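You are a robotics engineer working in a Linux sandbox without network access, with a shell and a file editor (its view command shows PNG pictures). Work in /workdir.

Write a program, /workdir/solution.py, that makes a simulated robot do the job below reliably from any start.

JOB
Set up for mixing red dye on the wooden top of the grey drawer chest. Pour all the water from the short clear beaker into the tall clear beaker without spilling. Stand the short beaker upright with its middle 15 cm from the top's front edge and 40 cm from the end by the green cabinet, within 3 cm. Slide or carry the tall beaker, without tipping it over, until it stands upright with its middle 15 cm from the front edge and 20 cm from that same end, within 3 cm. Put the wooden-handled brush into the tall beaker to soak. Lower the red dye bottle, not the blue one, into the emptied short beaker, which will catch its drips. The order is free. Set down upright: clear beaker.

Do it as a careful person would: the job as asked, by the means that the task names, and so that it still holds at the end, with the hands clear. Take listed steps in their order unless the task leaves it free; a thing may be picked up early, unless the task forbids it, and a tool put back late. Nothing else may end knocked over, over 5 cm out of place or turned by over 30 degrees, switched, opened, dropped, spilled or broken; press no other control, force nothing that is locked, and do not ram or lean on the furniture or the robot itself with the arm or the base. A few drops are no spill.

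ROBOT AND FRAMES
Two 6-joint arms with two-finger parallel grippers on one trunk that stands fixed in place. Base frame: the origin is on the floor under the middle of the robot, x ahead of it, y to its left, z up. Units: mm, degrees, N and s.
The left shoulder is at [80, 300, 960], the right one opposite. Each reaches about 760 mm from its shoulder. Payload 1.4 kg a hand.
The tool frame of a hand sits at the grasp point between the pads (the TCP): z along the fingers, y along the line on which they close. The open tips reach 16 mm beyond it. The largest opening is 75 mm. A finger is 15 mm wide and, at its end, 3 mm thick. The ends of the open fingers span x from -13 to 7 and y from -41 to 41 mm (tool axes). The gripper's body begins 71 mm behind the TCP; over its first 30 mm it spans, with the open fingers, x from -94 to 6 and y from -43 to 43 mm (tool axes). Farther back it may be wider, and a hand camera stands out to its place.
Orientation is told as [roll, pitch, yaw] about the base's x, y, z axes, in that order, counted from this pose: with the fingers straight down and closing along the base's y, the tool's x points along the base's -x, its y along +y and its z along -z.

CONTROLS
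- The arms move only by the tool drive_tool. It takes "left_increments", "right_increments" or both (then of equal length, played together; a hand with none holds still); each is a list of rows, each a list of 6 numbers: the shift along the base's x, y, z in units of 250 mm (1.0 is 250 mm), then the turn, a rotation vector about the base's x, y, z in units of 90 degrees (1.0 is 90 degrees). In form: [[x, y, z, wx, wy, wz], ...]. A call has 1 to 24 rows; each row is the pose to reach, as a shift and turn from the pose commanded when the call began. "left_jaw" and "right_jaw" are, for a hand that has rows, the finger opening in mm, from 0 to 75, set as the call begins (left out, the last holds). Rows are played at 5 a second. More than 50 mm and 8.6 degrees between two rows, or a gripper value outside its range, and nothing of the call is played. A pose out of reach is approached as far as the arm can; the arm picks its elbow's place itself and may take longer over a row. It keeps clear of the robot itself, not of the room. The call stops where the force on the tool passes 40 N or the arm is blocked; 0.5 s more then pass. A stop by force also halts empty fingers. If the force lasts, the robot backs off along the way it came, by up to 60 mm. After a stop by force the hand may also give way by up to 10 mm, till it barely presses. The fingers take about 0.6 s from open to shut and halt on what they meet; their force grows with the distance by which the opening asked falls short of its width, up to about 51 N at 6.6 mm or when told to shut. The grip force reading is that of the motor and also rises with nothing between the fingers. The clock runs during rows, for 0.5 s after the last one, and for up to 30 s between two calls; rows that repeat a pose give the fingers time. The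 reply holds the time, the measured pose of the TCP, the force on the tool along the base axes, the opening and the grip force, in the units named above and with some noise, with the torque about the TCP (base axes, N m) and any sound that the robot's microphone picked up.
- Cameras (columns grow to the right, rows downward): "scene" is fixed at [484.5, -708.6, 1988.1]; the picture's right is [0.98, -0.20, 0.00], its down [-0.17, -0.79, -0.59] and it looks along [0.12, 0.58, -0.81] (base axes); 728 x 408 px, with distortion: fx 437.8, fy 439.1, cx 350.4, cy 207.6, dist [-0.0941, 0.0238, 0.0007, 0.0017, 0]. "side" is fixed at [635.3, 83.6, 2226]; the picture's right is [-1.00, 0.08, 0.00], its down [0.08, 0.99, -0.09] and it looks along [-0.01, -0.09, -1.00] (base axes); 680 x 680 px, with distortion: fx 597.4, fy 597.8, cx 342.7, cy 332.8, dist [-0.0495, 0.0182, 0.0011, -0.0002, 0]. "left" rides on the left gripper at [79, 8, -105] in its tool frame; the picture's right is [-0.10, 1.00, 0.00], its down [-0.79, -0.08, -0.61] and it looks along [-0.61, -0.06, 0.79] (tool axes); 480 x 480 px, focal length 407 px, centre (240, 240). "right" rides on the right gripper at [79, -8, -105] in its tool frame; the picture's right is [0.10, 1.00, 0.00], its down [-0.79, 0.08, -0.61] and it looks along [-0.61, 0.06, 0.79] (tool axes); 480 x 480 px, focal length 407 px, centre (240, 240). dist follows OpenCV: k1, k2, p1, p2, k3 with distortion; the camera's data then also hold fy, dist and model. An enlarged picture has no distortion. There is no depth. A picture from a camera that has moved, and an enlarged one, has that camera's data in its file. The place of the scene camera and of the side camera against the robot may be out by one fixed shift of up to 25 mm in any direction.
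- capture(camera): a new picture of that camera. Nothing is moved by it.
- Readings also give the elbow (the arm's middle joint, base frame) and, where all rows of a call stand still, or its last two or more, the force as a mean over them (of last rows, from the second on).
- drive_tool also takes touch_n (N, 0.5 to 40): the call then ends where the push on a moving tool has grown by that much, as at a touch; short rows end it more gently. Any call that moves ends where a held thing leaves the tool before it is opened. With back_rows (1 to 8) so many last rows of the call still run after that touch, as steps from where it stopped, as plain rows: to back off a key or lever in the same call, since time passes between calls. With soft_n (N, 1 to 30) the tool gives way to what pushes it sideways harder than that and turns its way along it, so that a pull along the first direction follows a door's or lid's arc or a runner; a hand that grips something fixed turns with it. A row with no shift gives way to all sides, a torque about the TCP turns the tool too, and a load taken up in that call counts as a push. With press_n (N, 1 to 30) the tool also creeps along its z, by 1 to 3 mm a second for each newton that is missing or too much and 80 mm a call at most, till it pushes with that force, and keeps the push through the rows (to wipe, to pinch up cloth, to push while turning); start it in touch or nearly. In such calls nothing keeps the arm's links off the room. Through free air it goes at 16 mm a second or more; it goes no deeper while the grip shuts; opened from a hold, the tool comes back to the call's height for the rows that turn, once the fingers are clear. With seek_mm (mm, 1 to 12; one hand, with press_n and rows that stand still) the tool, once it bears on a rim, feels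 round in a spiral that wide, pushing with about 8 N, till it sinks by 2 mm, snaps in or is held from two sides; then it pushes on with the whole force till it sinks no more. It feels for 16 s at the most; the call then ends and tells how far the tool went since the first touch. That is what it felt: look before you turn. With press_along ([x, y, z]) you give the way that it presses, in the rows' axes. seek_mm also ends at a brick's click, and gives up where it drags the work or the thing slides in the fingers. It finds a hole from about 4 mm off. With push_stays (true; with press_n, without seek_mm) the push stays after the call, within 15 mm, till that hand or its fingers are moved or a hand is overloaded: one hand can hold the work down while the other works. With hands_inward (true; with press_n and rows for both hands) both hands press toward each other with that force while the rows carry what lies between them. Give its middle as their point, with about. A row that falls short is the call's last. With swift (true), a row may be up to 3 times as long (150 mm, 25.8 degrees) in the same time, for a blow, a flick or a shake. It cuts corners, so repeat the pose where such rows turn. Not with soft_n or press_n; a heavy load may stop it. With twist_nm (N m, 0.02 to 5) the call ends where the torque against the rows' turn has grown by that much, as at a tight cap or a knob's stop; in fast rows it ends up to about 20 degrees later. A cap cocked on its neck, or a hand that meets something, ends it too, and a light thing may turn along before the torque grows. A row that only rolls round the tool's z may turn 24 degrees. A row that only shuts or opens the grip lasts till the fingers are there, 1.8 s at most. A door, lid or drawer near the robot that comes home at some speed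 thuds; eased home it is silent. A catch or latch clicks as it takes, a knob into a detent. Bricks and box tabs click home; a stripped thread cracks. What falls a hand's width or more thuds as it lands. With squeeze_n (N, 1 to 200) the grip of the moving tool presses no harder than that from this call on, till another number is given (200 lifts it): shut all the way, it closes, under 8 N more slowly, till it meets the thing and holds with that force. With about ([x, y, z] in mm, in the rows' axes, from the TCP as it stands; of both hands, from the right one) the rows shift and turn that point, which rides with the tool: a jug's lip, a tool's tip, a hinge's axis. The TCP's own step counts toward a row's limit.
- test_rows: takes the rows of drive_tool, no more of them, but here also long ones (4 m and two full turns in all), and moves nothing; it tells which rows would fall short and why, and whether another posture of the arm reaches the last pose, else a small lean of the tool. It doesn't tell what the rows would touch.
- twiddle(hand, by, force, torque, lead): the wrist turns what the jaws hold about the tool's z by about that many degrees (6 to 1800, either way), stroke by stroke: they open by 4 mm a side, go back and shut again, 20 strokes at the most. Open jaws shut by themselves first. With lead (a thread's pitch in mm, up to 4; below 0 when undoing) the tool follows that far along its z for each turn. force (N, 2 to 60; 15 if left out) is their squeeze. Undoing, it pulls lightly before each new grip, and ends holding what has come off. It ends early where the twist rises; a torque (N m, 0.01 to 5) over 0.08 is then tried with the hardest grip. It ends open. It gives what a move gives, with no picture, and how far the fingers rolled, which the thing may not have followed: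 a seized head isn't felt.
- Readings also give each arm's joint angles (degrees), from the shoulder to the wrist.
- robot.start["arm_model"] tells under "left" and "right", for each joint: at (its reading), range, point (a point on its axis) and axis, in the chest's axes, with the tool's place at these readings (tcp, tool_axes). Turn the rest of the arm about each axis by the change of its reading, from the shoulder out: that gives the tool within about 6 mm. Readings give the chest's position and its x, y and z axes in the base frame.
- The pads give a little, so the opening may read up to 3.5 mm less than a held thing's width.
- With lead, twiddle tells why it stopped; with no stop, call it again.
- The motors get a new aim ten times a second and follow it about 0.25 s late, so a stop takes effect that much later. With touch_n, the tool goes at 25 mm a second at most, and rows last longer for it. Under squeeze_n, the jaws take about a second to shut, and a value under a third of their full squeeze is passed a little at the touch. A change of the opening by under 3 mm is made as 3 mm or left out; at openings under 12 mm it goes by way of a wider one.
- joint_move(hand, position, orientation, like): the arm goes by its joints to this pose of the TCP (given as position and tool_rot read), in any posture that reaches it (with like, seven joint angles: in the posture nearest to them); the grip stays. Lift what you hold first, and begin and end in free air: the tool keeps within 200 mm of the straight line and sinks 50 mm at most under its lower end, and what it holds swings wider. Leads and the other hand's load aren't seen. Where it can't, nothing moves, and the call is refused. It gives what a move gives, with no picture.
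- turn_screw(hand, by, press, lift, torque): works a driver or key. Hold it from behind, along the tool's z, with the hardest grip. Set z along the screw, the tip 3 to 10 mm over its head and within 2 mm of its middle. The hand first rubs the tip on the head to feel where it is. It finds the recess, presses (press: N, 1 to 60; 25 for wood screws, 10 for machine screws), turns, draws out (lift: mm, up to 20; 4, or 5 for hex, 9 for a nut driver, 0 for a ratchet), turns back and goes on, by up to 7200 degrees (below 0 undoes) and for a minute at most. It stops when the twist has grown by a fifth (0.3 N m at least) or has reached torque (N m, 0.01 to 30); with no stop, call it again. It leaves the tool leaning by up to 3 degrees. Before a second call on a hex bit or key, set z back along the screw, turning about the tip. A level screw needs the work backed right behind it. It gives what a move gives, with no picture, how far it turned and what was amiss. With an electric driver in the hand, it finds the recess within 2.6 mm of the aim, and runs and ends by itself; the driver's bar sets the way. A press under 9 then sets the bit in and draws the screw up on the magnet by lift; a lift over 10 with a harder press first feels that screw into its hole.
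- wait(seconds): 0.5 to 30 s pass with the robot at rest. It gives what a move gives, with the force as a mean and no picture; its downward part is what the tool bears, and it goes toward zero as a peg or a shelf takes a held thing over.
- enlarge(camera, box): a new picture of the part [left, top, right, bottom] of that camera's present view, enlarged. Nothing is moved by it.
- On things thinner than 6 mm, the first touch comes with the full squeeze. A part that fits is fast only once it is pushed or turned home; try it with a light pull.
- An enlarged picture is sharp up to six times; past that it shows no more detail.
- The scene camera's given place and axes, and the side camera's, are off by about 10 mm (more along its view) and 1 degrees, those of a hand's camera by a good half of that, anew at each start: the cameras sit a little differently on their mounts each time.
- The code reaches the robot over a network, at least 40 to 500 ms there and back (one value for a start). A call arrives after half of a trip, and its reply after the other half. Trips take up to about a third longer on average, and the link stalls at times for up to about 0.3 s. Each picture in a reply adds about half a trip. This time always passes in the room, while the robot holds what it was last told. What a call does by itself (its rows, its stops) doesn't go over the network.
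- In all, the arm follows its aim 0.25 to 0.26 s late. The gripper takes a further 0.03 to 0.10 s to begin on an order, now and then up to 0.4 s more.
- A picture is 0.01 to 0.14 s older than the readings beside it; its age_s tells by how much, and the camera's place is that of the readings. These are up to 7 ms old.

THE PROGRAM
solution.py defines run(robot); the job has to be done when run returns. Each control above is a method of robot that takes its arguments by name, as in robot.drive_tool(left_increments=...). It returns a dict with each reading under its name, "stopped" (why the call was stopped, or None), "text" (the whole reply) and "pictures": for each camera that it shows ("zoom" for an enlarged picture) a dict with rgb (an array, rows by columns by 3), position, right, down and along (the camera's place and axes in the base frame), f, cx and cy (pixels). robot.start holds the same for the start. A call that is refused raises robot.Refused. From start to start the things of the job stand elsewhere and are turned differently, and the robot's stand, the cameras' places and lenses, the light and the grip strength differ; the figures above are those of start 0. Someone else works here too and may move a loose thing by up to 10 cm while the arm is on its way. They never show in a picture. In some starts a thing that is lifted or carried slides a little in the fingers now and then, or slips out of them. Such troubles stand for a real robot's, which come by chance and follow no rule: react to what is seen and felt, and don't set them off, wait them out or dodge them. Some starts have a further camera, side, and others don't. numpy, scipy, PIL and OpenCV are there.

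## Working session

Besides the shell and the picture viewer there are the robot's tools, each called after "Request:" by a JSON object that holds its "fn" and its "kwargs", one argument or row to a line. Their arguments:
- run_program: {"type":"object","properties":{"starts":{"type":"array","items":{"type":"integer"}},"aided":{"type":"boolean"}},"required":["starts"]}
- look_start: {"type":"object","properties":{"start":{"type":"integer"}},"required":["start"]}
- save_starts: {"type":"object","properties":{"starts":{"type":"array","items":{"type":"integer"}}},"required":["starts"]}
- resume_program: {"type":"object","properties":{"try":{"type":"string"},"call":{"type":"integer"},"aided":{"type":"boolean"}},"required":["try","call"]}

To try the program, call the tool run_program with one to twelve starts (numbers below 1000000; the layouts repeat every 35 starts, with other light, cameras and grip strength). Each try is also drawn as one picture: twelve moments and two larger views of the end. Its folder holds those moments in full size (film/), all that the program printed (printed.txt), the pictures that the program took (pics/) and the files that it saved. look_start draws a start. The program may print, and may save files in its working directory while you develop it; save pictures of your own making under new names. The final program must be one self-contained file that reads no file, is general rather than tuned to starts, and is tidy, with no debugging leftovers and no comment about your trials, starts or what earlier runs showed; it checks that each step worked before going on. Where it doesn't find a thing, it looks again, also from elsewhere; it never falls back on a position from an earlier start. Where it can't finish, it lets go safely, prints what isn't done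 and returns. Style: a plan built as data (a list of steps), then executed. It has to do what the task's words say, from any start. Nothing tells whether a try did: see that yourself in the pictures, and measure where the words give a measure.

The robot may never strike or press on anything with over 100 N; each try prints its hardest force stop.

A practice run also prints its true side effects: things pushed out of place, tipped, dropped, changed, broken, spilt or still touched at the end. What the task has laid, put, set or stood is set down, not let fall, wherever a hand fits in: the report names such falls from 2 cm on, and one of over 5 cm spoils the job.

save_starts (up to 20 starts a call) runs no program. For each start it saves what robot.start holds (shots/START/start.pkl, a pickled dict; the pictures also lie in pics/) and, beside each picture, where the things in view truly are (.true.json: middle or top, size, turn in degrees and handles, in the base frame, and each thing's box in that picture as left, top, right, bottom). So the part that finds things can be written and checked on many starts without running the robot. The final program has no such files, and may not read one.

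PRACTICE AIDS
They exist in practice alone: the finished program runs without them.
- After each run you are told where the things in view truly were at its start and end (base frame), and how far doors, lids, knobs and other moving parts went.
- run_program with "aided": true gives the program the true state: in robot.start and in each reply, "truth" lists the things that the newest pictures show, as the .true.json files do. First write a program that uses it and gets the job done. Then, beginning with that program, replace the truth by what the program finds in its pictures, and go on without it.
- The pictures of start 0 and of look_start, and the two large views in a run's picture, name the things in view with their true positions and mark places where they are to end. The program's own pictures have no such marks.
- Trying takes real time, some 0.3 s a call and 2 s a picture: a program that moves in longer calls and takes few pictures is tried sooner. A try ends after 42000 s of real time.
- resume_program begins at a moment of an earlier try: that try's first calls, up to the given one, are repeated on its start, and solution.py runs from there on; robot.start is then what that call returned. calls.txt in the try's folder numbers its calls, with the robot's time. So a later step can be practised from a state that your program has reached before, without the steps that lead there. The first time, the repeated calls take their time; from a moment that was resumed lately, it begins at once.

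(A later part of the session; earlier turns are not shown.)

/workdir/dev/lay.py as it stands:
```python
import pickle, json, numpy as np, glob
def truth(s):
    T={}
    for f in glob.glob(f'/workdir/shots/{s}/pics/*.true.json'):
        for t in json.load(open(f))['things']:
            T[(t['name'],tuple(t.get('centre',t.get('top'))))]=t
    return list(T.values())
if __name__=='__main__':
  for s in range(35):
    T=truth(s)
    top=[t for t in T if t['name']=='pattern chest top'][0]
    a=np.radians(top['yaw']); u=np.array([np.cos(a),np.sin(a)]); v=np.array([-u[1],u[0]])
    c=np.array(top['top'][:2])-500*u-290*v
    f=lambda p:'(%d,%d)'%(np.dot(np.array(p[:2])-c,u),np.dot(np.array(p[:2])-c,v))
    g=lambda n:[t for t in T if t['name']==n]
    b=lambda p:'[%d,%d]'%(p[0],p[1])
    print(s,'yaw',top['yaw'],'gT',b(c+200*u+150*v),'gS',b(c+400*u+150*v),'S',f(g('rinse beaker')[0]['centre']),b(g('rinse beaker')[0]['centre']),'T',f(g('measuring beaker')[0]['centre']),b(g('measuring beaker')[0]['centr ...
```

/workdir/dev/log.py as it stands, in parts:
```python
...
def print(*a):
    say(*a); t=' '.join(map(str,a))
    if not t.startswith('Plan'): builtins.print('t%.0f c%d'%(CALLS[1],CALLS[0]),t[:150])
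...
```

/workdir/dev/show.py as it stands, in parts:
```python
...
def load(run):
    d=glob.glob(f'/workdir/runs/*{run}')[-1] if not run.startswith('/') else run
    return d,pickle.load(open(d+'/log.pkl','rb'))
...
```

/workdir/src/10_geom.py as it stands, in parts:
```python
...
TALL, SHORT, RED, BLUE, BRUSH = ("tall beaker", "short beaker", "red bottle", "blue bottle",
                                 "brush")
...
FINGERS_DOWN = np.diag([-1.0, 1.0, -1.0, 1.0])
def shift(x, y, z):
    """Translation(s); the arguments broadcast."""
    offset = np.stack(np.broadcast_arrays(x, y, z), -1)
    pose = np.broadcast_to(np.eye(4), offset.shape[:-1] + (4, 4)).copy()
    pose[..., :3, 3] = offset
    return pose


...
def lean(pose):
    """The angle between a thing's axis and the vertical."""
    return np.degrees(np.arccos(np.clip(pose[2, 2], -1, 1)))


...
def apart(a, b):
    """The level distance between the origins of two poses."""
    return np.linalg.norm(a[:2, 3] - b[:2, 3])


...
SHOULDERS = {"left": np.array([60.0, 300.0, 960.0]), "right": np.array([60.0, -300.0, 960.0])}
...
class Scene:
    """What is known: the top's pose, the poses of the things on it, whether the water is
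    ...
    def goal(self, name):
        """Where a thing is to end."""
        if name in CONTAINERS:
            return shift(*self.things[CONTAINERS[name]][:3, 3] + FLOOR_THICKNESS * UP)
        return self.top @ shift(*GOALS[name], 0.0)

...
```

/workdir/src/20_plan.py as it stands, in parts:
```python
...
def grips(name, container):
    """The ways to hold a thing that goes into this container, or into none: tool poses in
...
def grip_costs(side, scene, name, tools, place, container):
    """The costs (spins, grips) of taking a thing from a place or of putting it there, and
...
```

```bash
cd /workdir; cat src/40_arm.py src/60_job.py; cat dev/log.py dev/ed.py
```

```text
# ------------------------------------------------------------------------------ moving

ROW_UNITS = np.repeat((250.0, 90.0), 3)
HELD_WIDTHS = {TALL: (2.5, 17), SHORT: (2.5, 17), RED: (19, 32), BRUSH: (11, 23)}


class Setback(Exception):
    """A step did not go as planned; the job goes on from a fresh look."""


class NoWay(Setback):
    """A move was not begun, for want of reach or room."""


class Arm:
    """One arm. Its joints are soft, so the command is kept apart from the reading."""

    def __init__(self, robot, side):
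        self.robot, self.side = robot, side
        self.reading = robot.start
        self.command = self.pose
        self.jaw = self.width
        self.lead = np.zeros(6)
        self.load = None  # what it holds: (name, the thing's pose in the tool frame)
        self.way_out = None  # while the fingers are round a thing: the pose to back off to

    @property
    def aim(self):
        """The pose last aimed at."""
        return moved(self.command, -self.lead[:3], -self.lead[3:])

    @property
    def pose(self):
        rotation = Rotation.from_euler("xyz", self.reading[f"{self.side}_tool_rot"], degrees=True)
        pose = shift(*self.reading[f"{self.side}_position"])
        pose[:3, :3] = rotation.as_matrix()
        return pose @ FINGERS_DOWN

    @property
    def width(self):
        return self.reading[f"{self.side}_gripper_width"]

    def holds(self, name):
        """Whether the shut fingers stand as far apart as on this thing."""
        return HELD_WIDTHS[name][0] < self.width < HELD_WIDTHS[name][1]

    def play(self, poses):
        """Send one row for each pose, led by what the arm is known to trail."""
        poses, shortfalls = list(poses), 0
        while poses:
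            aims = [moved(pose, self.lead[:3], self.lead[3:]) for pose in poses[:24]]
            rows = [(np.concatenate(difference(self.command, aim)) / ROW_UNITS).tolist()
                    for aim in aims]
            self.reading = self.robot.drive_tool(
                **{f"{self.side}_increments": rows, f"{self.side}_jaw": self.jaw})
            if self.reading["stopped"]:
                self.command, self.lead = self.pose, np.zeros(6)
                raise Setback(self.reading["stopped"])
            short = re.search(r"out of reach.*?row (\d+).*?by ([\d.]+) mm", self.reading["text"])
            self.command, poses = aims[-1], poses[int(short[1]) if short else 24:]
            if short:  # such a row ends the call, with the command at the nearest pose in reach
                self.command = moved(self.pose, self.lead[:3], self.lead[3:])
                shortfalls += 1
                if float(short[2]) > 20 or shortfalls > 8:
                    raise Setback(f"a pose is out of the {self.side} arm's reach")
                if poses:
                    poses[:1] = between(self.aim, poses[0], 45.0, 8.0)

    def follow(self, waypoints, step=30.0, turn_step=6.5):
        """Go through the waypoints from the pose last aimed at, easing in and out."""
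        fine = along([self.aim, *waypoints], step / 8, turn_step / 8)
        done, chosen = 0, []
        while done < len(fine):
            left = len(fine) - done
            done += min(8, 3 + done // 2, max(2, left // 2), left)
            chosen.append(fine[done - 1])
        self.play(chosen)

    def settle(self, tolerance=2.0, most=45.0, rounds=4):
        """Lead the command further, by no more than `most`, till the reading lies at the aim."""
        before = self.lead
        for _ in range(rounds):
            offset, spin = difference(self.pose, self.aim)
            if np.linalg.norm(offset) < tolerance and np.linalg.norm(spin) < 1.5:
                return
            more = self.lead - before + np.concatenate([limited(offset, 35.0), limited(spin, 7.0)])
            more = np.concatenate([limited(more[:3], most), limited(more[3:], most / 5)])
            aim, self.lead = self.aim, before + more
            self.play([aim] * 2)
        if np.linalg.norm(difference(self.pose, self.aim)[0]) > 16:
            raise Setback(f"the {self.side} hand does not get to its aim")

    def go(self, target, step, tolerance=2.0, most=45.0):
        self.follow([target], step)
        self.settle(tolerance, most)

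    def tare(self):
        """Count the lead from here, so that it tells what a load adds."""
        self.command, self.lead = self.aim, np.zeros(6)

    def sink(self, height):
        """Go down by steps until the load, about that far above its ground, holds the hand
        up. Gives what is left of the height."""
        stuck = 0.0
        while height > -25 and stuck < np.interp(height, (0, 25), (7, 22)):
            step, before = np.clip(height / 4, 5, 12), self.pose[2, 3]
            self.follow([moved(self.aim, -step * UP)], 10.0)
            sunk = before - self.pose[2, 3]
            height, stuck = height - sunk, max(stuck + step - 1.8 * sunk, 0)
        return height

    def set_jaw(self, opening):
        self.jaw = opening
        self.play([self.aim] * 5)


# ---------------------------------------------------------------------------- the work

ATTEMPTS = 14

# In the tool frame, as shifts and turns: how far a load may slide between the pads, and how
# far it may hang from where the readings put it.
SLIDE = {TALL: (7, 1.5, 7, 2.5, 6, 2.5), SHORT: (7, 1.5, 7, 2.5, 6, 2.5),
         RED: (4, 1.5, 4, 1.5, 6, 1.5)}
SAG = {**dict.fromkeys(SLIDE, (8, 8, 8, 2.5, 3.5, 2.5)), BRUSH: (8, 8, 8, 3, 9, 3)}

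# The match from which a thing counts as seen: from afar, by the hand that takes it, and
# from afar while it is held.
SURE = {TALL: 0.47, SHORT: 0.47, RED: 0.35, BLUE: 0.32, BRUSH: 0.3}
SURE_NEAR = {TALL: 0.48, SHORT: 0.48, RED: 0.55, BRUSH: 0.35}
SURE_HELD = {TALL: 0.38, SHORT: 0.38, RED: 0.3, BRUSH: 0.36}
SURE_HANDLE = 0.42

# Other places for the hands, which uncover the top and look down on it.
VANTAGES = [{side: shift(*shoulder) @ turn("z", np.sign(shoulder[1]) * yaw) @ shift(220, 0, 180)
             @ turn("y", -34.0) @ FINGERS_DOWN for side, shoulder in SHOULDERS.items()}
            for yaw in (45, 5, -35)]


def easiest(cost, purpose):
    """The indices of the spin and of the lean with which a held thing strains least."""
    if cost.min() >= IMPOSSIBLE:
        raise NoWay(f"no way to {purpose} with this grip")
    return np.unravel_index(np.argmin(cost + LEANS ** 2 / 3), cost.shape)


class Job:
    def __init__(self, robot):
        self.robot = robot
        self.arms = {side: Arm(robot, side) for side in SHOULDERS}
        self.eyes = Eyes(robot, self.arms)
        self.scene = Scene(None, {}, doubt=20.0)

    # Looking

    def wake(self):
        """Raise the hands to rest, and learn how their cameras sit."""
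        for side, arm in self.arms.items():
            arm.jaw, views = 75.0, []
            for pose in (moved(arm.aim, UP * max((REST[side] - arm.aim)[2, 3], 0)), REST[side]):
                arm.follow([pose])
                views.append(self.eyes.finger_view(arm))
            self.eyes.tie_to_fingers(arm, views)

    def views_of_top(self):
        corners = mixes((-50, TOP_SIZE[0]), (-60, TOP_SIZE[1]), (0, 160)).T
        return self.eyes.fixed_views(transform(self.scene.top, corners))

    def locate(self, views, name, others):
        """Where the views show a thing, apart from these other things; None if nowhere."""
        things = self.scene.things
        if name == BRUSH and TALL in things and self.scene.poured:
            if find_handle(views, things[TALL]).match > SURE_HANDLE:
                return self.scene.goal(BRUSH)
        others = {other: things[other] for other in others if other != CONTAINERS.get(name)}
        views = [view.without(others) for view in views]
        for upright in {BRUSH: [False], RED: [True, False]}.get(name, [True]):
            sighting = search(views, self.scene, name, upright)
            stayed = name in things and apart(sighting.pose, things[name]) < 12
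            if sighting.match > SURE[name] * (0.65 if stayed else 1) and sighting.in_sight > 0.25:
                return sighting.pose
        return None

    def survey(self, views, names):
        """Find these things, the plainest first. Gives the names of those not seen."""
        def plainness(name):
            return 0 if name == BRUSH else search(views, self.scene, name, True).match

        found, unseen = [name for name in self.scene.things if name not in names], []
        for name in sorted(names, key=plainness, reverse=True):
            pose = self.locate(views, name, found)
            if pose is None:
                unseen.append(name)
            else:
                self.scene.things[name] = pose
                found.append(name)
        return unseen

    def take_stock(self):
        """Find the top and all things, with the hands at rest or, if need be, elsewhere."""
        unseen = list(PROFILES)
        for vantage in [{}, *VANTAGES]:
            for side, pose in vantage.items():
                self.arms[side].follow([pose])
            if self.scene.top is None:
                self.scene.top = self.eyes.tie_to_top()
            if self.scene.top is not None:
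                unseen = self.survey(self.views_of_top(), unseen)
                for side in vantage:
                    if unseen:
                        unseen = self.survey([self.eyes.hand_view(self.arms[side])], unseen)
            if not set(unseen) - {BLUE}:
                break
        for side in vantage:
            self.arms[side].follow([VANTAGES[1][side], REST[side]])
        for name in set(unseen) - {BLUE}:
            print(f"The {name} is nowhere to be seen.")
            self.scene.things.pop(name, None)

    def confirm(self, views, load=None):
        """Check that what these views show of the things stands where it stood."""
        for name, pose in self.scene.without(load).things.items():
            if self.scene.container_of(name):
                continue
            sighting = fit(views, SHAPES[name], pose, (5, 5, 0, 0, 0, 0), 3.0)
            if sighting.in_sight > 0.5:
                if sighting.match < 0.6 * SURE[name]:
                    raise Setback(f"the {name} is no longer where it stood")
                self.scene = self.scene.with_thing(name, sighting.pose)

    def realign(self, offset):
        """Shift all that the fixed cameras tell, so that it agrees with the arm at work."""
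        change = shift(offset[0], offset[1], 0.0)
        self.eyes.shift_all(change)
        self.scene = replace(self.scene.shifted(change), doubt=0.0)

    def sight(self, arm, name, guess, spread):
        """A thing's pose as the hand's camera sees it, within about spread of the guess."""
        turns = np.full(3, 0.8 + spread / 12) * (1, 1, 3 if lean(guess) > 45 else 0)
        sighting = fit([self.eyes.hand_view(arm)], SHAPES[name], guess,
                       (spread, spread, min(spread, 7), *turns), 2 + spread / 4)
        if sighting.match < SURE_NEAR[name] or sighting.in_sight < 0.04:
            raise Setback(f"the hand's camera does not see the {name} where it stood")
        return sighting.pose

    def find_load(self, arm, views, spread, sure):
        """The load's pose in these views, be it turned far in the fingers; None if unseen."""
        name, expected = arm.load[0], arm.pose @ arm.load[1]
        for wider in (1, (1.5, 1, 1.5, 1, 3, 1)):
            sighting = fit(views, SHAPES[name], expected, np.multiply(spread[name], wider), 5.0,
                           pivot=arm.pose)
            if sighting.match > sure[name] and sighting.in_sight > 0.15:
                return untwisted(sighting.pose, expected)
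        return None

    def check_hold(self, arm):
        """Check that the load is still held, and see how it now lies in the fingers. Of the
        brush the hand's camera sees too little for that."""
        name = arm.load[0]
        if not arm.holds(name):
            raise Setback(f"the {name} is not in the fingers")
        if name in SLIDE:
            pose = self.find_load(arm, [self.eyes.hand_view(arm)], SLIDE, SURE_NEAR)
            if pose is not None:
                arm.load = name, inverse(arm.pose) @ pose

    def check_load(self, arm):
        """See with the fixed cameras where the load truly hangs among the other things.
        Gives by how much it hangs lower than read."""
        self.check_hold(arm)
        name, held = arm.load
        x, y, z = arm.pose[:3, 3]
        views = self.eyes.fixed_views(
            mixes((x - 170, x + 170), (y - 170, y + 170), (TOP_HEIGHT, z + 20)).T)
        if not views:
            return 0.0
        hanging = self.find_load(arm, views, SAG, SURE_HELD)
        if hanging is None:
            hanging = arm.pose @ held
        self.confirm([view.without({name: hanging}) for view in views], name)
        offset = (arm.pose - hanging @ inverse(held))[:3, 3]
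        self.realign(offset)
        arm.load = name, inverse(arm.pose) @ moved(hanging, offset)
        return offset[2]

    # Handling

    def travel(self, arm, target):
        name = arm.load[0] if arm.load else None
        way = route(arm.side, self.scene.without(name), arm.aim, target,
                    arm.width if name else arm.jaw, arm.load)
        if way is None:
            raise NoWay(f"the {arm.side} arm finds no free way")
        arm.follow(way[1:], 18.0 if name else 30.0)

    def choose(self, step, sides):
        way = choose_way(self.scene, step, sides) if is_ready(self.scene, step) else Way(IMPOSSIBLE)
        if way.cost >= IMPOSSIBLE:
            raise NoWay(f"no way to {step}")
        return way

    def look_closer(self, arm, step, way):
        """Look at the thing with the hand that is to take it. Gives the way that then suits."""
        name = step.name
        arm.jaw = JAW[name]
        self.travel(arm, lookout(arm.side, self.scene, name, way.source @ way.grip))
        self.confirm(self.views_of_top())
        seen = self.sight(arm, name, self.scene.things[name], 10 + self.scene.doubt / 2)
        aim = [(0, 0, LOOK_AT[name])]
        self.realign((transform(seen, aim) - transform(self.scene.things[name], aim))[0])
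        way = self.choose(step, [arm.side])
        return replace(way, source=seen @ inverse(self.scene.things[name]) @ way.source)

    def pick(self, arm, name, way):
        """Close in on a thing, grip it and lift it."""
        self.travel(arm, hovering(name, way.source, way.grip))
        arm.settle()
        source = self.sight(arm, name, way.source, 4)
        arm.way_out = hovering(name, source, way.grip)
        arm.follow([arm.way_out, source @ way.grip], 8.0)
        arm.settle(most=12.0)
        arm.tare()
        arm.set_jaw(0.0)
        if not arm.holds(name):
            raise Setback(f"the fingers missed the {name}")
        arm.load, arm.way_out = (name, inverse(way.grip)), None
        arm.go(moved(arm.aim, UP * lift_height(self.scene.container_of(name))), 8.0, 4.0)
        self.check_load(arm)

    def pour(self, arm):
        """Tilt the short beaker over the tall one, stage by stage, until it has run dry."""
        def tools(tilts):
            tall = moved(self.scene.things[TALL], sag * UP)
            return pouring(tall, facing, hand, np.array(tilts)) @ slant @ inverse(arm.load[1])

        rim, grip = shift(0.0, 0.0, HEIGHT[SHORT]), inverse(arm.load[1])
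        slants = rim @ turn("y", LEANS) @ inverse(rim)
        i, k = easiest(pour_costs(arm.side, self.scene, slants @ grip), "pour")
        facing, slant, hand, sag = SPINS[i], slants[k], np.sign(grip[1, 3]), 0.0
        self.travel(arm, tools(0))
        arm.settle(4.0)
        reached = [0]
        try:
            for tilt in POUR_CURVE[1:, 0]:
                if reached[-1] in (0, 30):
                    sag = self.check_load(arm)
                elif reached[-1] in (60, 90):
                    self.check_hold(arm)
                arm.follow(tools([reached[-1], tilt]), 10.0, 4.0 if tilt <= 30 else 2.2)
                reached.append(tilt)
                arm.settle(3.0, rounds=1)
            self.robot.wait(seconds=3)
            self.check_hold(arm)
            if lean(arm.pose @ arm.load[1]) < 94:
                raise Setback("the short beaker did not tilt far enough to run dry")
            self.scene.poured = True
        finally:
            if arm.holds(SHORT):
                arm.follow(tools(reached[::-1]), 18.0, 5.0)

    def put(self, arm, step):
        """Carry the load over its place, lower it till it stands, let go and back off."""
        def over(height):
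            return shift(0.0, 0.0, height) @ step.place(self.scene) @ spin @ inverse(arm.load[1])

        name, place = step.name, step.place(self.scene)
        slants = turn("y", LEANS * (lean(place) < 45))
        cost, poses = grip_costs(arm.side, self.scene, name, slants @ inverse(arm.load[1]), place,
                                 step.container)
        i, k = easiest(cost, step)
        spin = inverse(place) @ poses[i] @ slants[k]
        clear = lift_height(step.container)
        self.travel(arm, over(clear + 12))
        arm.go(over(clear + 4), 6.0, 3.0)
        sag = self.check_load(arm)
        arm.go(over(clear - 4 + sag), 6.0)
        if arm.sink(clear - 4) > 40:
            arm.follow([over(clear + 12 + sag)], 8.0)
            raise Setback(f"the {name} met the rim of the {step.container}")
        self.scene = self.scene.with_thing(name, step.place(self.scene))
        arm.way_out = hovering(name, arm.pose @ arm.load[1], inverse(arm.load[1]))
        self.let_go(arm, JAW[name])

    def let_go(self, arm, opening):
        arm.set_jaw(opening)
        way_out, arm.way_out, arm.load, arm.lead = arm.way_out, None, None, np.zeros(6)
        arm.go(way_out, 8.0, 6.0)

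    def park(self, arm):
        if np.linalg.norm((arm.aim - REST[arm.side])[:3, 3]) > 20:
            self.travel(arm, REST[arm.side])

    def perform(self, step):
        """Do one step of the plan and check that it worked."""
        way = self.choose(step, SHOULDERS)
        arm = self.arms[way.side]
        try:
            way = self.look_closer(arm, step, way)
            self.pick(arm, step.name, way)
            if step.pour:
                self.pour(arm)
            self.put(arm, step)
        except Setback:
            self.scene.failures += (way,)
            raise
        self.park(arm)
        self.take_stock()
        if step.aside is None and step.name in [other.name for other in open_steps(self.scene)]:
            raise Setback(f"the {step.name} did not end at its place")

    def set_down(self, arm):
        """Put the load on the nearest free spot that suits the grip."""
        def cost(step):
            place = step.place(self.scene)
            costs, _ = grip_costs(arm.side, self.scene, name, inverse(held)[None], place, None)
            return apart(place, arm.pose @ held) / 10 + costs.min()

        name, held = arm.load
        steps = [Step(name, aside=spot) for spot in free_spots(self.scene, name)]
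        for step in sorted(steps, key=cost)[:8]:
            with suppress(NoWay):
                return self.put(arm, step)
        raise NoWay(f"no way to set the {name} down")

    def get_ready(self):
        """Empty the hands safely, bring them to rest and see how things stand."""
        if self.scene.top is None:
            self.wake()
        for arm in self.arms.values():
            if arm.way_out is not None:
                self.let_go(arm, max(arm.jaw, 40.0))
            if arm.load and arm.width < HELD_WIDTHS[arm.load[0]][0]:
                name, fallen = arm.load[0], arm.pose @ arm.load[1]
                self.scene.things[name] = (lying(name, *fallen[:2, 3], heading(fallen[:, 2]))
                                           if name == BRUSH else standing(*fallen[:2, 3]))
                arm.load = None
                arm.follow([moved(arm.aim, 30 * UP - 15 * arm.aim[:3, 2])], 12.0)
            if arm.load:
                self.scene.things[arm.load[0]] = arm.pose @ arm.load[1]
            if arm.load or np.linalg.norm((arm.aim - REST[arm.side])[:3, 3]) > 20:
                self.survey(self.views_of_top(),
                            [name for name in PROFILES if not arm.load or name != arm.load[0]])
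            if arm.load:
                self.set_down(arm)
            self.park(arm)
        self.take_stock()


def run(robot):
    job = Job(robot)
    for attempts_left in range(ATTEMPTS, -1, -1):
        try:
            job.get_ready()
            plan = make_plan(job.scene) if attempts_left else []
            if plan:
                print("Plan:", "; ".join(map(str, plan)))
            for step in plan:
                job.perform(step)
            if not plan or not open_steps(job.scene):
                break
        except (Setback, robot.Refused) as setback:
            print("Setback:", setback)
    undone = open_steps(job.scene)
    print("Not done: " + "; ".join(map(str, undone)) if undone else "All is done.")


# ---- development logging
import pickle, sys, traceback
LOG=[]; CALLS=[0,0.0]; NO_SIDE=False
import builtins
_F=[]
def say(*a):
    if not _F: _F.append(open('log.txt','w'))
    builtins.print(*a,file=_F[0],flush=True)
def print(*a):
    say(*a); t=' '.join(map(str,a))
    if not t.startswith('Plan'): builtins.print('t%.0f c%d'%(CALLS[1],CALLS[0]),t[:150])
class _Proxy:
    def __init__(s,robot):
        s._r=robot; s.start=dict(robot.start); s.Refused=robot.Refused
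        if NO_SIDE: s.start['pictures']={k:v for k,v in robot.start['pictures'].items() if k!='side'}
    def __getattr__(s,n):
        def call(**k):
            r=getattr(s._r,n)(**k); CALLS[0]+=1; CALLS[1]=r.get('clock',CALLS[1])
            for p in r.get('pictures',{}).values(): p['call']=CALLS[0]; p['cam']=k.get('camera'); p['truth']=r.get('truth')
            extra=[l for l in r['text'].split('\n') if not l.startswith(('left_','right_','chest','clock','left joints','right joints'))]
            if n=='drive_tool' and (r['stopped'] or extra): say('   !!',CALLS,r['stopped'],extra)
            return r
        return call
_vi=View.__init__
def _init(s,p): _vi(s,p); s.meta={k:v for k,v in p.items() if k!='rgb'}; s.hidden=[]
View.__init__=_init
_vh=View.hide
def _hide(s,sp): _vh(s,sp); s.hidden.append(sp)
View.hide=_hide
_fit=fit
def fit(views,shape,guess,spread,blur,seeds=None,pivot=None):
    r=_fit(views,shape,guess,spread,blur,seeds,pivot); f=sys._getframe(1); who=f.f_code.co_name
    if who=='search' and f.f_back.f_code.co_name=='plainness': return r
    name=([n for n,s in SHAPES.items() if s is shape] or ['top' if shape is SLAB else 'handle' if shape is HANDLE else 'fingers'])[0]
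    LOG.append(dict(who=who,name=name,views=[(v.meta,v.pose.copy(),list(v.hidden)) for v in views],guess=guess,spread=spread,blur=blur,pivot=pivot,pose=r.pose,match=r.match,share=r.in_sight,t=CALLS[1],top=JOB[0].scene.top if JOB and JOB[0].scene else None))
    d=np.concatenate(difference(guess,r.pose)); d[:3]=transform(r.pose,[shape.middle])[0]-transform(guess,[shape.middle])[0]
    if who in('search','confirm'): say('      %d %s %s %.2f/%.2f d%.0f'%(len(LOG)-1,who,name[:5],r.match,r.in_sight,np.hypot(*d[:2])))
    else: say('    %d %s %s m %.2f/%.2f'%(len(LOG)-1,who,name,r.match,r.in_sight),d.round(1).tolist())
    return r
JOB=[]
def _wrap(cls,n,tell):
    old=getattr(cls,n)
    def new(s,*a,**k):
        r=old(s,*a,**k); tell(s,r,*a); return r
    setattr(cls,n,new)
def _arm(tag): return lambda s,r,*a: say('  %s %s t%.0f c%d'%(tag,s.side,CALLS[1],CALLS[0]),s.pose[:3,3].round().astype(int).tolist(),'err',np.concatenate(difference(s.aim,s.pose)).round().astype(int).tolist(),'lead',s.lead.round().astype(int).tolist(),'w',s.width)
for _n in ('settle','set_jaw'): _wrap(Arm,_n,_arm(_n))
_wrap(Arm,'sink',lambda s,r,h:_arm('sink %.0f->%.0f'%(h,r))(s,r))
_wrap(Job,'check_load',lambda s,r,a:say('  load: lean %.1f sag %.1f'%(lean(a.pose@a.load[1]),r)))
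_wrap(Job,'__init__',lambda s,r,*a:JOB.append(s))
_wrap(Job,'choose',lambda s,r,st,sides:say('== %s: %s pitch %.0f cost %.0f'%(st,r.side,lean(r.grip@FINGERS_DOWN),r.cost)))
_wrap(Job,'realign',lambda s,r,o:say('  realign',np.round(o[:2],1)))
_wrap(Job,'check_hold',lambda s,r,a:say('  hold: lean %.1f w %.1f tcp in thing'%(lean(a.pose@a.load[1]),a.width),inverse(a.load[1])[:3,3].round(1),'err',np.concatenate(difference(a.aim,a.pose)).round().astype(int).tolist()))
_run=run
def run(robot):
    try: _run(_Proxy(robot))
    except Exception: traceback.print_exc(file=sys.stdout)
    finally: pickle.dump(LOG,open('log.pkl','wb'))
    sc=JOB[0].scene
    if sc.top is not None: print('END',{n[:5]:(inverse(sc.top)@p)[:2,3].round().tolist() for n,p in sc.things.items()},CALLS)
def sub(p,old,new):
    s=open(p).read(); assert s.count(old)==1,(p,old,s.count(old)); open(p,'w').write(s.replace(old,new))
def span(p,a,b,new):
    s=open(p).read(); i=s.index(a); j=s.index(b,i) if b else len(s); open(p,'w').write(s[:i]+new+s[j:])
G,P,R,V,A,J=['/workdir/src/'+n+'.py' for n in('10_geom','20_plan','25_route','30_view','40_arm','60_job')]
```

```bash
cd /workdir/dev; cat pinch.py; python3 pinch.py 016 | head -60; python3 pinch.py 015 | head -60; ls ../runs
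```

```text
import re,glob,sys
rows=[]
for f in sorted(sum((glob.glob('/workdir/runs/%s*/log.txt'%a) for a in sys.argv[1:]),[])):
    cur=None
    for l in open(f):
        m=re.match(r'== (.*): (\w+) pitch (\d+)',l)
        if m: cur=None if 'put the' in m[1] or 'beaker' not in m[1] else ['short' if 'short' in m[1] else 'tall ',int(m[3]),f.split('/')[-2]]; 
        if cur and l.startswith('  hold'):
            if len(cur)==3: rows.append(cur)
            m=re.match(r'  hold: lean (\S+) w (\S+) tcp in thing \[(.*?)\]',l); cur.append('l%3.0f w%s (%s)'%(float(m[1]),m[2],','.join('%.0f'%float(x) for x in m[3].split())))
        if cur and 'not in the fingers' in l:
            if len(cur)==3: rows.append(cur)
            cur.append('LOST')
for r in sorted(rows): print(*r[:5],'...',r[-1])
short 43 016_start9 l  1 w7.6 (-2,-34,84) l  0 w7.6 (-3,-34,85) ... l  1 w7.0 (0,-35,84)
short 52 016_start27 l  2 w7.4 (-4,-37,90) l  1 w7.3 (-5,-37,89) ... l  4 w6.8 (-2,-36,90)
short 58 016_start5 l  0 w6.8 (-3,35,92) l  4 w6.2 (-2,36,94) ... l  7 w4.4 (-4,37,97)
short 74 016_start29 l  7 w3.0 (-8,-38,104) ... l  7 w3.0 (-8,-38,104)
tall  64 016_start29 l  3 w5.2 (-12,45,144) l  2 w5.2 (-12,47,144) ... l  2 w5.2 (-12,47,144)
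tall  67 016_start5 l  3 w4.8 (-8,-47,150) l  0 w4.8 (-8,-47,150) ... l  0 w4.8 (-8,-47,150)
tall  70 016_start27 l  2 w2.8 (-12,-49,151) l  3 w2.8 (-13,-50,150) ... l  3 w2.8 (-13,-50,150)
tall  74 016_start9 l  3 w2.8 (-14,-46,151) l  2 w2.8 (-17,-48,150) ... l  2 w2.8 (-17,-48,150)
short 55 015_start27 l  3 w6.2 (-6,-36,94) l  0 w6.0 (-10,-38,93) ... l  6 w5.8 (-6,-36,93)
short 61 015_start5 l 12 w5.1 (2,-37,95) l  1 w5.1 (-2,-36,94) ... l  2 w3.7 (-9,-37,99)
short 76 015_start29 l  5 w3.9 (-6,-38,104) l  0 w3.9 (-7,-38,104) ... l 20 w3.3 (-8,-40,95)
tall  40 015_start29 l  5 w5.2 (-1,-46,134) l  0 w5.2 (-2,-46,134) ... l  0 w5.2 (-2,-46,134)
tall  67 015_start29 l  3 w3.9 (-10,-50,151) l  1 w3.9 (-6,-48,153) ... l  1 w3.9 (-6,-48,153)
tall  70 015_start27 l  2 w5.7 (-6,-47,146) l  2 w5.7 (-5,-48,146) ... l  2 w5.7 (-5,-48,146)
tall  70 015_start5 l  5 w4.2 (-5,-48,153) l  0 w4.2 (-6,-48,153) ... l  0 w4.2 (-6,-48,153)
tall  70 015_start5 l  6 w3.5 (-12,-49,152) ... l  6 w3.5 (-12,-49,152)
003_start0
004_start0
005_start0
006_start0
007_start15
008_start14
008_start21
008_start24
009_start14
010_start14
011_start0
011_start1
011_start12
011_start21
011_start5
011_start8
012_start0
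014_start0
015_start27
015_start29
015_start5
015_start9
016_start27
016_start29
016_start5
016_start9
```

```bash
cd /workdir/dev; cat sim.py | head -150; cat simall.sh; cat feas.py
```

```text
# kinematic stand-in: no pictures, the job's own scene is the truth
import base
from base import *
S=pickle.load(open('/workdir/dev/scenes.pkl','rb'))
class Fake:
    class Refused(Exception): pass
    def __init__(s):
        s.cmd={k:v.copy() for k,v in REST.items()}; s.pose=dict(s.cmd); s.w={'left':75.,'right':75.}; s.start=s.read(''); s.t=0; s.mingap=99
    def read(s,text):
        r={'stopped':None,'text':text}
        for k,p in s.pose.items():
            r[k+'_position']=p[:3,3]; r[k+'_tool_rot']=Rotation.from_matrix((p@FINGERS_DOWN)[:3,:3]).as_euler('xyz',degrees=True); r[k+'_gripper_width']=s.w[k]
        return r
    def wait(s,seconds): pass
    def drive_tool(s,**k):
        side='left' if 'left_increments' in k else 'right'; c0=s.cmd[side]; arm=JOB.arms[side]; prev=c0; text=''
        s.w[side]=k[side+'_jaw'] or {TALL:5,SHORT:5,RED:25,BRUSH:17}[JOB.cur]
        for i,row in enumerate(k[side+'_increments']):
            r=np.array(row)*ROW_UNITS; p=moved(c0,r[:3],r[3:]); o,sp=difference(prev,p); prev=p; s.t+=.2
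            if np.linalg.norm(o)>50 or np.linalg.norm(sp)>8.6: raise s.Refused('row too long')
            sl=posture(side,p[None])[0][0]
            if sl<-3: text='out of reach: row %d short by %.1f mm'%(i+1,-2*sl); s.cmd[side]=s.pose[side]; break
            s.cmd[side]=s.pose[side]=p
            if arm.load:
                low=(p@arm.load[1])[2,3] if lean(p@arm.load[1])<45 else p[2,3]-15
                if low<920: s.pose[side]=moved(p,UP*(920-low))
        s.t+=.7
        return s.read(text)
def trial(lay,seed,verbose=False):
    global JOB
    rnd=np.random.default_rng(lay*1000+seed); out=[]
    gain={k:rnd.normal(9,6) for k in SHOULDERS}; bias={k:rnd.normal(0,6,3) for k in SHOULDERS}; acc=np.zeros(3)
    state=dict(move=rnd.integers(0,8),looks=0,turned=False)
    def need(side,p):
        d=(p[:3,3]-SHOULDERS[side])*[1,1,0]
        return (bias[side]+unit(d)*gain[side]*(np.linalg.norm(d)-400)/270+rnd.normal(0,2,3))*[1,1,0]-acc
    class J(Job):
        def __init__(s,robot):
            global JOB; JOB=s
            s.eyes=Eyes.__new__(Eyes); s.eyes.corrections={}; s.robot=robot; s.arms={k:Arm(robot,k) for k in SHOULDERS}; s.scene=Scene(S[lay][0],dict(S[lay][1]),doubt=20.)
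        def take_stock(s):
            for n,p in s.scene.things.items():
                if n!=BRUSH: s.scene.things[n]=standing(*p[:2,3])
        def views_of_top(s): return []
        def survey(s,*a): return []
        def realign(s,o): acc[:2]+=o[:2]; Job.realign(s,o)
        def look_closer(s,arm,step,way):
            s.cur=step.name; state['turned']=False; w=Job.look_closer(s,arm,step,way)
            out.append('%s%s%s%.0f'%(step.name[0].upper(),'' if step.aside is None else '~',w.side[0],lean(w.grip@FINGERS_DOWN))); return w
        def confirm(s,views,load=None):
            state['looks']+=1
            if state['looks']-1==state['move'] and not s.scene.container_of(s.cur):
                for _ in range(100):
                    a=rnd.uniform(0,7); old=s.scene.things[s.cur]; p=moved(old,rnd.uniform(40,100)*np.array([np.cos(a),np.sin(a),0]))
                    body=transform(p,thing_spheres(s.cur)[:,:3]); far=lambda q:min(apart(q,shift(*x)) for x in SHOULDERS.values())
                    if transform(inverse(s.scene.top),body)[:,:2].min()>10 and far(p)<max(far(old),660) and all(distance_to(n,q,body).min()>25 for n,q in s.scene.without(s.cur).things.items()):
                        s.scene=s.scene.with_thing(s.cur,p); raise Setback('moved')
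        def sight(s,arm,name,guess,spread): return moved(guess,need(arm.side,guess))
        def check_hold(s,arm):
            if not state['turned']: state['turned']=True; arm.load=arm.load[0],turn('y',rnd.normal(0,5))@shift(rnd.normal(0,2),0.,rnd.normal(0,3))@arm.load[1]
        def check_load(s,arm):
            s.check_hold(arm); s.realign(need(arm.side,arm.pose)); return rnd.normal(7,5)
    def pr(*a):
        t=' '.join(map(str,a))
        if verbose: print(t)
        if not t.startswith('Plan'): out.append('['+t.replace('Setback: ','')[:60]+']')
    old=base.Job; base.Job=J; base.print=pr; t=time.time(); f=Fake()
    try: base.run(f)
    finally: base.Job=old
    print('%2d/%d %3.0fs t%3.0f'%(lay,seed,time.time()-t,f.t),*out,flush=True)
if __name__=='__main__':
    import warnings; warnings.simplefilter('ignore')
    for seed in eval(sys.argv[2]):
        for lay in eval(sys.argv[1]): trial(lay,seed,len(sys.argv)>3)
export OMP_NUM_THREADS=1 OPENBLAS_NUM_THREADS=1; cd /workdir/dev
(python3 sim.py "range(0,35,2)" "$1" > /tmp/f1.txt 2>&1 & python3 sim.py "range(1,35,2)" "$1" > /tmp/f2.txt 2>&1; wait); sort -n -s /tmp/f1.txt /tmp/f2.txt | cut -c1-400
from base import *
S=pickle.load(open('/workdir/dev/scenes.pkl','rb'))
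for s in eval(sys.argv[1]):
    t=time.time(); sc=Scene(*S[s]); plan=make_plan(sc); line='%2d %3.0fs'%(s,time.time()-t)
    for st in plan:
        w=choose_way(sc,st); line+=' | %s%s %s %2.0f° %3.0f'%(st.name[:3],'' if st.aside is None else str(st.aside[:2,3].astype(int)),w.side[0],lean(w.grip@FINGERS_DOWN),w.cost); sc=st.outcome(sc)
    print(line,'OPEN' if open_steps(sc) else '',flush=True)
```

```bash
cd /workdir/dev; export OMP_NUM_THREADS=1 OPENBLAS_NUM_THREADS=1; cat base.py; cat > minp.py <<'E'
from base import *
S=pickle.load(open('/workdir/dev/scenes.pkl','rb'))
for s in range(35):
    sc=Scene(*S[s]); line='%2d'%s
    for name in (SHORT,TALL):
        tools,_=grips(name,None); pit=np.array([lean(t@FINGERS_DOWN) for t in tools])
        for what,place in (('at',sc.things[name]),('goal',sc.goal(name))):
            line+=' | %s %s'%(name[:1],what)
            for side in SHOULDERS:
                r=[]
                for scn in ([sc] if what=='at' else [])+[replace(sc,things={name:place})]:
                    c=grip_costs(side,scn,name,tools,place,None)[0].min(0)
                    r.append('%2.0f'%pit[c<18].min() if (c<18).any() else '--')
                line+=' %s%3.0f:%s'%(side[0],apart(place,shift(*SHOULDERS[side])),'/'.join(r))
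    print(line)
E
python3 minp.py; python3 feas.py "range(0,35)"
```

```text
from scipy import ndimage, optimize
import sys,glob,json,pickle,time
sys.path.insert(0,'/workdir/dev')
from lay import truth
exec(''.join(open(f).read() for f in sorted(glob.glob('/workdir/src/[0-9]*.py'))))
BLUEPOS={}
def scene_from_truth(T,blue=None):
    top=[t for t in T if t['name']=='pattern chest top'][0]
    TOP=shift(*top['top'])@turn('z',top['yaw'])@shift(-530.,-320.,0.)
    g=lambda n:[t for t in T if t['name']==n]
    th={TALL:standing(*g('measuring beaker')[0]['centre'][:2]),SHORT:standing(*g('rinse beaker')[0]['centre'][:2])}
    d=g('dye bottle'); th[RED]=standing(*d[0]['centre'][:2])
    if len(d)>1: th[BLUE]=standing(*d[1]['centre'][:2])
    elif blue is not None: th[BLUE]=standing(*blue)
    b=g('cement brush')[0]; a=np.radians(b['yaw'])
    th[BRUSH]=lying(BRUSH,b['centre'][0]+94*np.cos(a),b['centre'][1]+94*np.sin(a),b['yaw']+180)
    return Scene(TOP,th)
def start(s): return pickle.load(open(f'/workdir/shots/{s}/start.pkl','rb'))
def draw(img,view,shape,pose,col=(0,255,0),s=1):
    eye=transform(inverse(pose),[view.pose[:3,3]])
    m,r,i,shown,tint=shape.outline(eye)
    a=view.pixels(transform(pose[None],m-r*.3))[0][0]; b=view.pixels(transform(pose[None],m+r*.3))[0][0]
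    shown=np.broadcast_to(shown,(1,len(a)))[0]
    for p,q,k in zip(a,b,shown):
        if k and np.abs(p).max()<5000: cv2.line(img,tuple(((p+.5)*s*16-8).astype(int).tolist()),tuple(((q+.5)*s*16-8).astype(int).tolist()),col,1,cv2.LINE_AA,4)
def bgr(pic):
    rgb=pic['rgb']
    if 'dist' in pic:
        K=lambda fy:np.array([[pic['f'],0,pic['cx']],[0,fy,pic['cy']],[0,0,1]])
        rgb=cv2.undistort(rgb,K(pic['fy']),np.array(pic['dist']),None,K(pic['f']))
    return np.ascontiguousarray(rgb[...,::-1])
 0 | s at l519:31/31 r730:74/74 | s goal l449:25 r559:40 | t at l652:64/64 r622:58/58 | t goal l381:25 r703:74
 1 | s at l622:52/52 r765:--/-- | s goal l522:31 r638:55 | t at l738:--/-- r673:70/70 | t goal l474:31 r773:--
 2 | s at l580:43/43 r591:46/46 | s goal l465:25 r553:37 | t at l730:78/78 r566:46/46 | t goal l400:25 r700:74
 3 | s at l789:--/-- r567:40/40 | s goal l575:43 r450:25 | t at l964:--/-- r610:55/55 | t goal l441:25 r552:46
 4 | s at l580:43/43 r741:76/76 | s goal l463:25 r695:70 | t at l631:61/61 r650:64/64 | t goal l456:28 r846:--
 5 | s at l635:55/55 r608:49/49 | s goal l580:43 r536:34 | t at l708:76/76 r560:46/46 | t goal l470:31 r641:64
 6 | s at l489:25/25 r679:64/64 | s goal l509:28 r610:49 | t at l614:58/58 r570:49/49 | t goal l448:28 r744:--
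 7 | s at l643:58/58 r681:64/64 | s goal l567:40 r594:46 | t at l762:--/-- r636:61/61 | t goal l481:31 r708:76
 8 | s at l590:46/46 r697:70/70 | s goal l494:25 r582:43 | t at l719:78/78 r592:52/52 | t goal l467:28 r742:--
 9 | s at l522:31/31 r918:--/-- | s goal l414:25 r810:-- | t at l694:72/72 r923:--/-- | t goal l353:25 r881:--
10 | s at l586:46/46 r658:61/61 | s goal l491:25 r568:40 | t at l657:67/67 r542:43/43 | t goal l452:28 r725:78
11 | s at l544:37/37 r583:43/43 | s goal l472:25 r562:40 | t at l663:67/67 r560:46/46 | t goal l403:25 r703:74
12 | s at l628:55/55 r796:--/-- | s goal l531:34 r623:52 | t at l692:72/72 r667:67/67 | t goal l491:34 r767:--
13 | s at l595:46/46 r785:--/-- | s goal l475:25 r596:46 | t at l605:55/55 r677:70/70 | t goal l420:25 r739:--
14 | s at l532:34/34 r715:72/72 | s goal l439:25 r683:67 | t at l587:52/52 r651:64/64 | t goal l452:28 r847:--
15 | s at l483:25/25 r685:67/67 | s goal l405:25 r673:64 | t at l495:34/34 r538:43/43 | t goal l431:25 r845:--
16 | s at l558:40/40 r628:55/55 | s goal l492:25 r554:37 | t at l638:61/61 r518:40/40 | t goal l412:25 r688:72
17 | s at l586:46/46 r775:--/-- | s goal l424:25 r715:72 | t at l660:67/67 r662:67/67 | t goal l436:25 r872:--
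18 | s at l631:55/55 r605:49/49 | s goal l508:28 r542:37 | t at l846:--/-- r591:52/52 | t goal l429:25 r678:70
19 | s at l956:--/-- r511:28/28 | s goal l847:-- r424:25 | t at l1053:--/-- r519:40/40 | t goal l801:-- r531:40
20 | s at l550:37/37 r769:--/-- | s goal l591:46 r733:76 | t at l698:74/74 r728:78/78 | t goal l447:28 r758:--
21 | s at l913:--/-- r551:37/37 | s goal l893:-- r468:25 | t at l1060:--/-- r615:58/58 | t goal l731:-- r442:25
22 | s at l701:70/70 r604:49/49 | s goal l606:49 r482:25 | t at l756:--/-- r548:43/43 | t goal l477:31 r576:49
23 | s at l601:49/49 r609:49/49 | s goal l507:28 r605:49 | t at l679:70/70 r535:43/43 | t goal l447:28 r741:--
24 | s at l592:46/46 r579:43/43 | s goal l479:25 r507:28 | t at l722:78/78 r551:46/46 | t goal l395:25 r651:64
25 | s at l653:58/58 r594:46/46 | s goal l556:37 r458:25 | t at l766:--/-- r568:49/49 | t goal l431:25 r570:49
26 | s at l627:52/52 r736:76/76 | s goal l472:25 r658:61 | t at l679:70/70 r599:55/55 | t goal l478:31 r824:--
27 | s at l669:64/64 r542:34/34 | s goal l556:37 r532:34 | t at l796:--/-- r516:37/37 | t goal l473:31 r661:67
28 | s at l579:43/43 r603:49/49 | s goal l465:25 r553:37 | t at l686:72/72 r531:40/40 | t goal l393:25 r696:74
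29 | s at l713:72/72 r594:46/46 | s goal l581:43 r518:31 | t at l847:--/-- r616:58/58 | t goal l478:31 r631:61
30 | s at l570:40/40 r620:52/52 | s goal l494:25 r574:43 | t at l662:67/67 r551:46/46 | t goal l428:25 r713:76
31 | s at l551:37/37 r790:--/-- | s goal l477:25 r581:43 | t at l661:67/67 r705:74/74 | t goal l409:25 r718:76
32 | s at l581:43/43 r783:--/-- | s goal l495:25 r693:67 | t at l628:61/61 r650:64/64 | t goal l490:34 r846:--
33 | s at l570:40/40 r691:67/67 | s goal l503:28 r605:49 | t at l674:70/70 r514:37/37 | t goal l470:31 r757:--
34 | s at l570:40/40 r711:72/72 | s goal l502:28 r593:46 | t at l662:67/67 r615:58/58 | t goal l428:25 r722:78
 0   0s | tal l 67°  25 | sho l 46°  17 | red l 60°  12 | bru l 90°  13 
 1   3s | tal[540  90] r 72°  30 | tal l 46°  13 | sho l 55°  22 | red l 65°  13 | bru l 85°  14 
 2   8s | tal[540  90] r 49°  14 | tal l 40°  12 | sho l 46°  16 | red l 50°  15 | bru l 85°  15 
 3   7s | bru[755  50] r 90°  12 | tal r 58°  19 | sho r 58°  29 | red l 75°  14 | bru r 85°  13 
 4   0s | tal l 64°  23 | sho l 46°  18 | red l 55°  13 | bru l 95°  14 
 5   6s | bru[519  50] r 120°  18 | tal r 64°  29 | sho l 58°  25 | red l 75°  14 | bru r 95°  16 
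 6   0s | tal l 58°  20 | sho l 46°  20 | bru l 95°  14 | red l 70°  15 
 7   5s | tal r 78°  41 | sho l 58°  25 | red l 70°  20 | bru l 110°  35 
 8   7s | tal[605  90] r 55°  17 | sho l 58°  32 | red l 60°  13 | tal l 46°  19 | bru l 100°  17 
 9   4s | bru[ 64 245] l 105°  17 | tal l 74°  33 | sho l 43°  16 | red l 60°  12 | bru l 95°  22 
10   8s | tal[540  90] r 46°  13 | sho l 52°  23 | red l 85°  18 | tal l 40°  18 | bru l 90°  15 
11   0s | tal l 70°  28 | sho l 46°  16 | red l 80°  18 | bru l 90°  18 
12   0s | tal l 74°  32 | sho l 58°  25 | red l 65°  13 | bru l 85°  12 
13   6s | red[85 90] l 50°  12 | tal l 58°  18 | sho l 49°  18 | red l 60°  12 | bru l 95°  21 
14   0s | tal l 55°  17 | sho l 46°  18 | red l 60°  13 | bru l 80°  15 
15   0s | tal l 40°  12 | sho l 46°  16 | bru l 80°  12 | red l 75°  14 
16   8s | red[85 90] l 50°  12 | tal l 64°  23 | sho l 46°  16 | red l 60°  13 | bru l 95°  19 
17   6s | bru[755  50] l 75°  13 | tal l 70°  28 | sho l 49°  18 | red l 55°  12 | bru l 75°  14 
18   7s | tal r 72°  36 | sho l 55°  23 | red l 65°  13 | bru r 105°  20 
19   0s | tal r 49°  16 | sho r 55°  25 | red r 70°  13 | bru r 95°  30 
20   1s | tal l 76°  35 | sho l 49°  20 | red l 75°  14 | bru l 75°  18 
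21   0s | tal r 61°  20 | sho r 46°  18 | red r 70°  13 | bru r 90°  13 
22   7s | tal r 55°  20 | sho r 61°  34 | red l 80°  15 | bru r 90°  22 
23   5s | red[85 90] l 55°  12 | tal l 72°  30 | sho l 49°  19 | red l 65°  13 | bru l 95°  19 
24   0s | tal r 67°  31 | sho l 49°  17 | red l 65°  13 | bru l 85°  14 
25   0s | tal r 55°  18 | sho l 61°  29 | red l 70°  13 | bru l 70°  21 
26   5s | tal l 72°  30 | sho l 55°  22 | red l 60°  12 | bru l 110°  31 
27  13s | tal[605  90] r 43°  12 | sho r 46°  17 | red l 70°  13 | tal l 67°  44 | bru l 75°  13 
28   0s | tal l 74°  32 | sho l 46°  16 | red l 60°  12 | bru r 105°  22 
29  11s | bru[755  50] r 105°  14 | tal r 64°  26 | sho r 72°  53 | red l 70°  15 | bru r 95°  15 
30   7s | red[85 90] l 50°  12 | tal l 70°  28 | sho l 49°  18 | red l 60°  13 | bru l 100°  18 
31   0s | tal l 70°  28 | sho l 49°  18 | red l 60°  13 | bru l 85°  13 
32   0s | tal l 61°  22 | sho l 49°  19 | red l 80°  19 | bru l 100°  17 
33   5s | tal[540  90] r 43°  13 | sho l 52°  23 | red l 60°  13 | tal l 43°  18 | bru l 80°  12 
34   0s | tal l 70°  28 | sho l 46°  18 | red l 60°  13 | bru l 85°  20 
```

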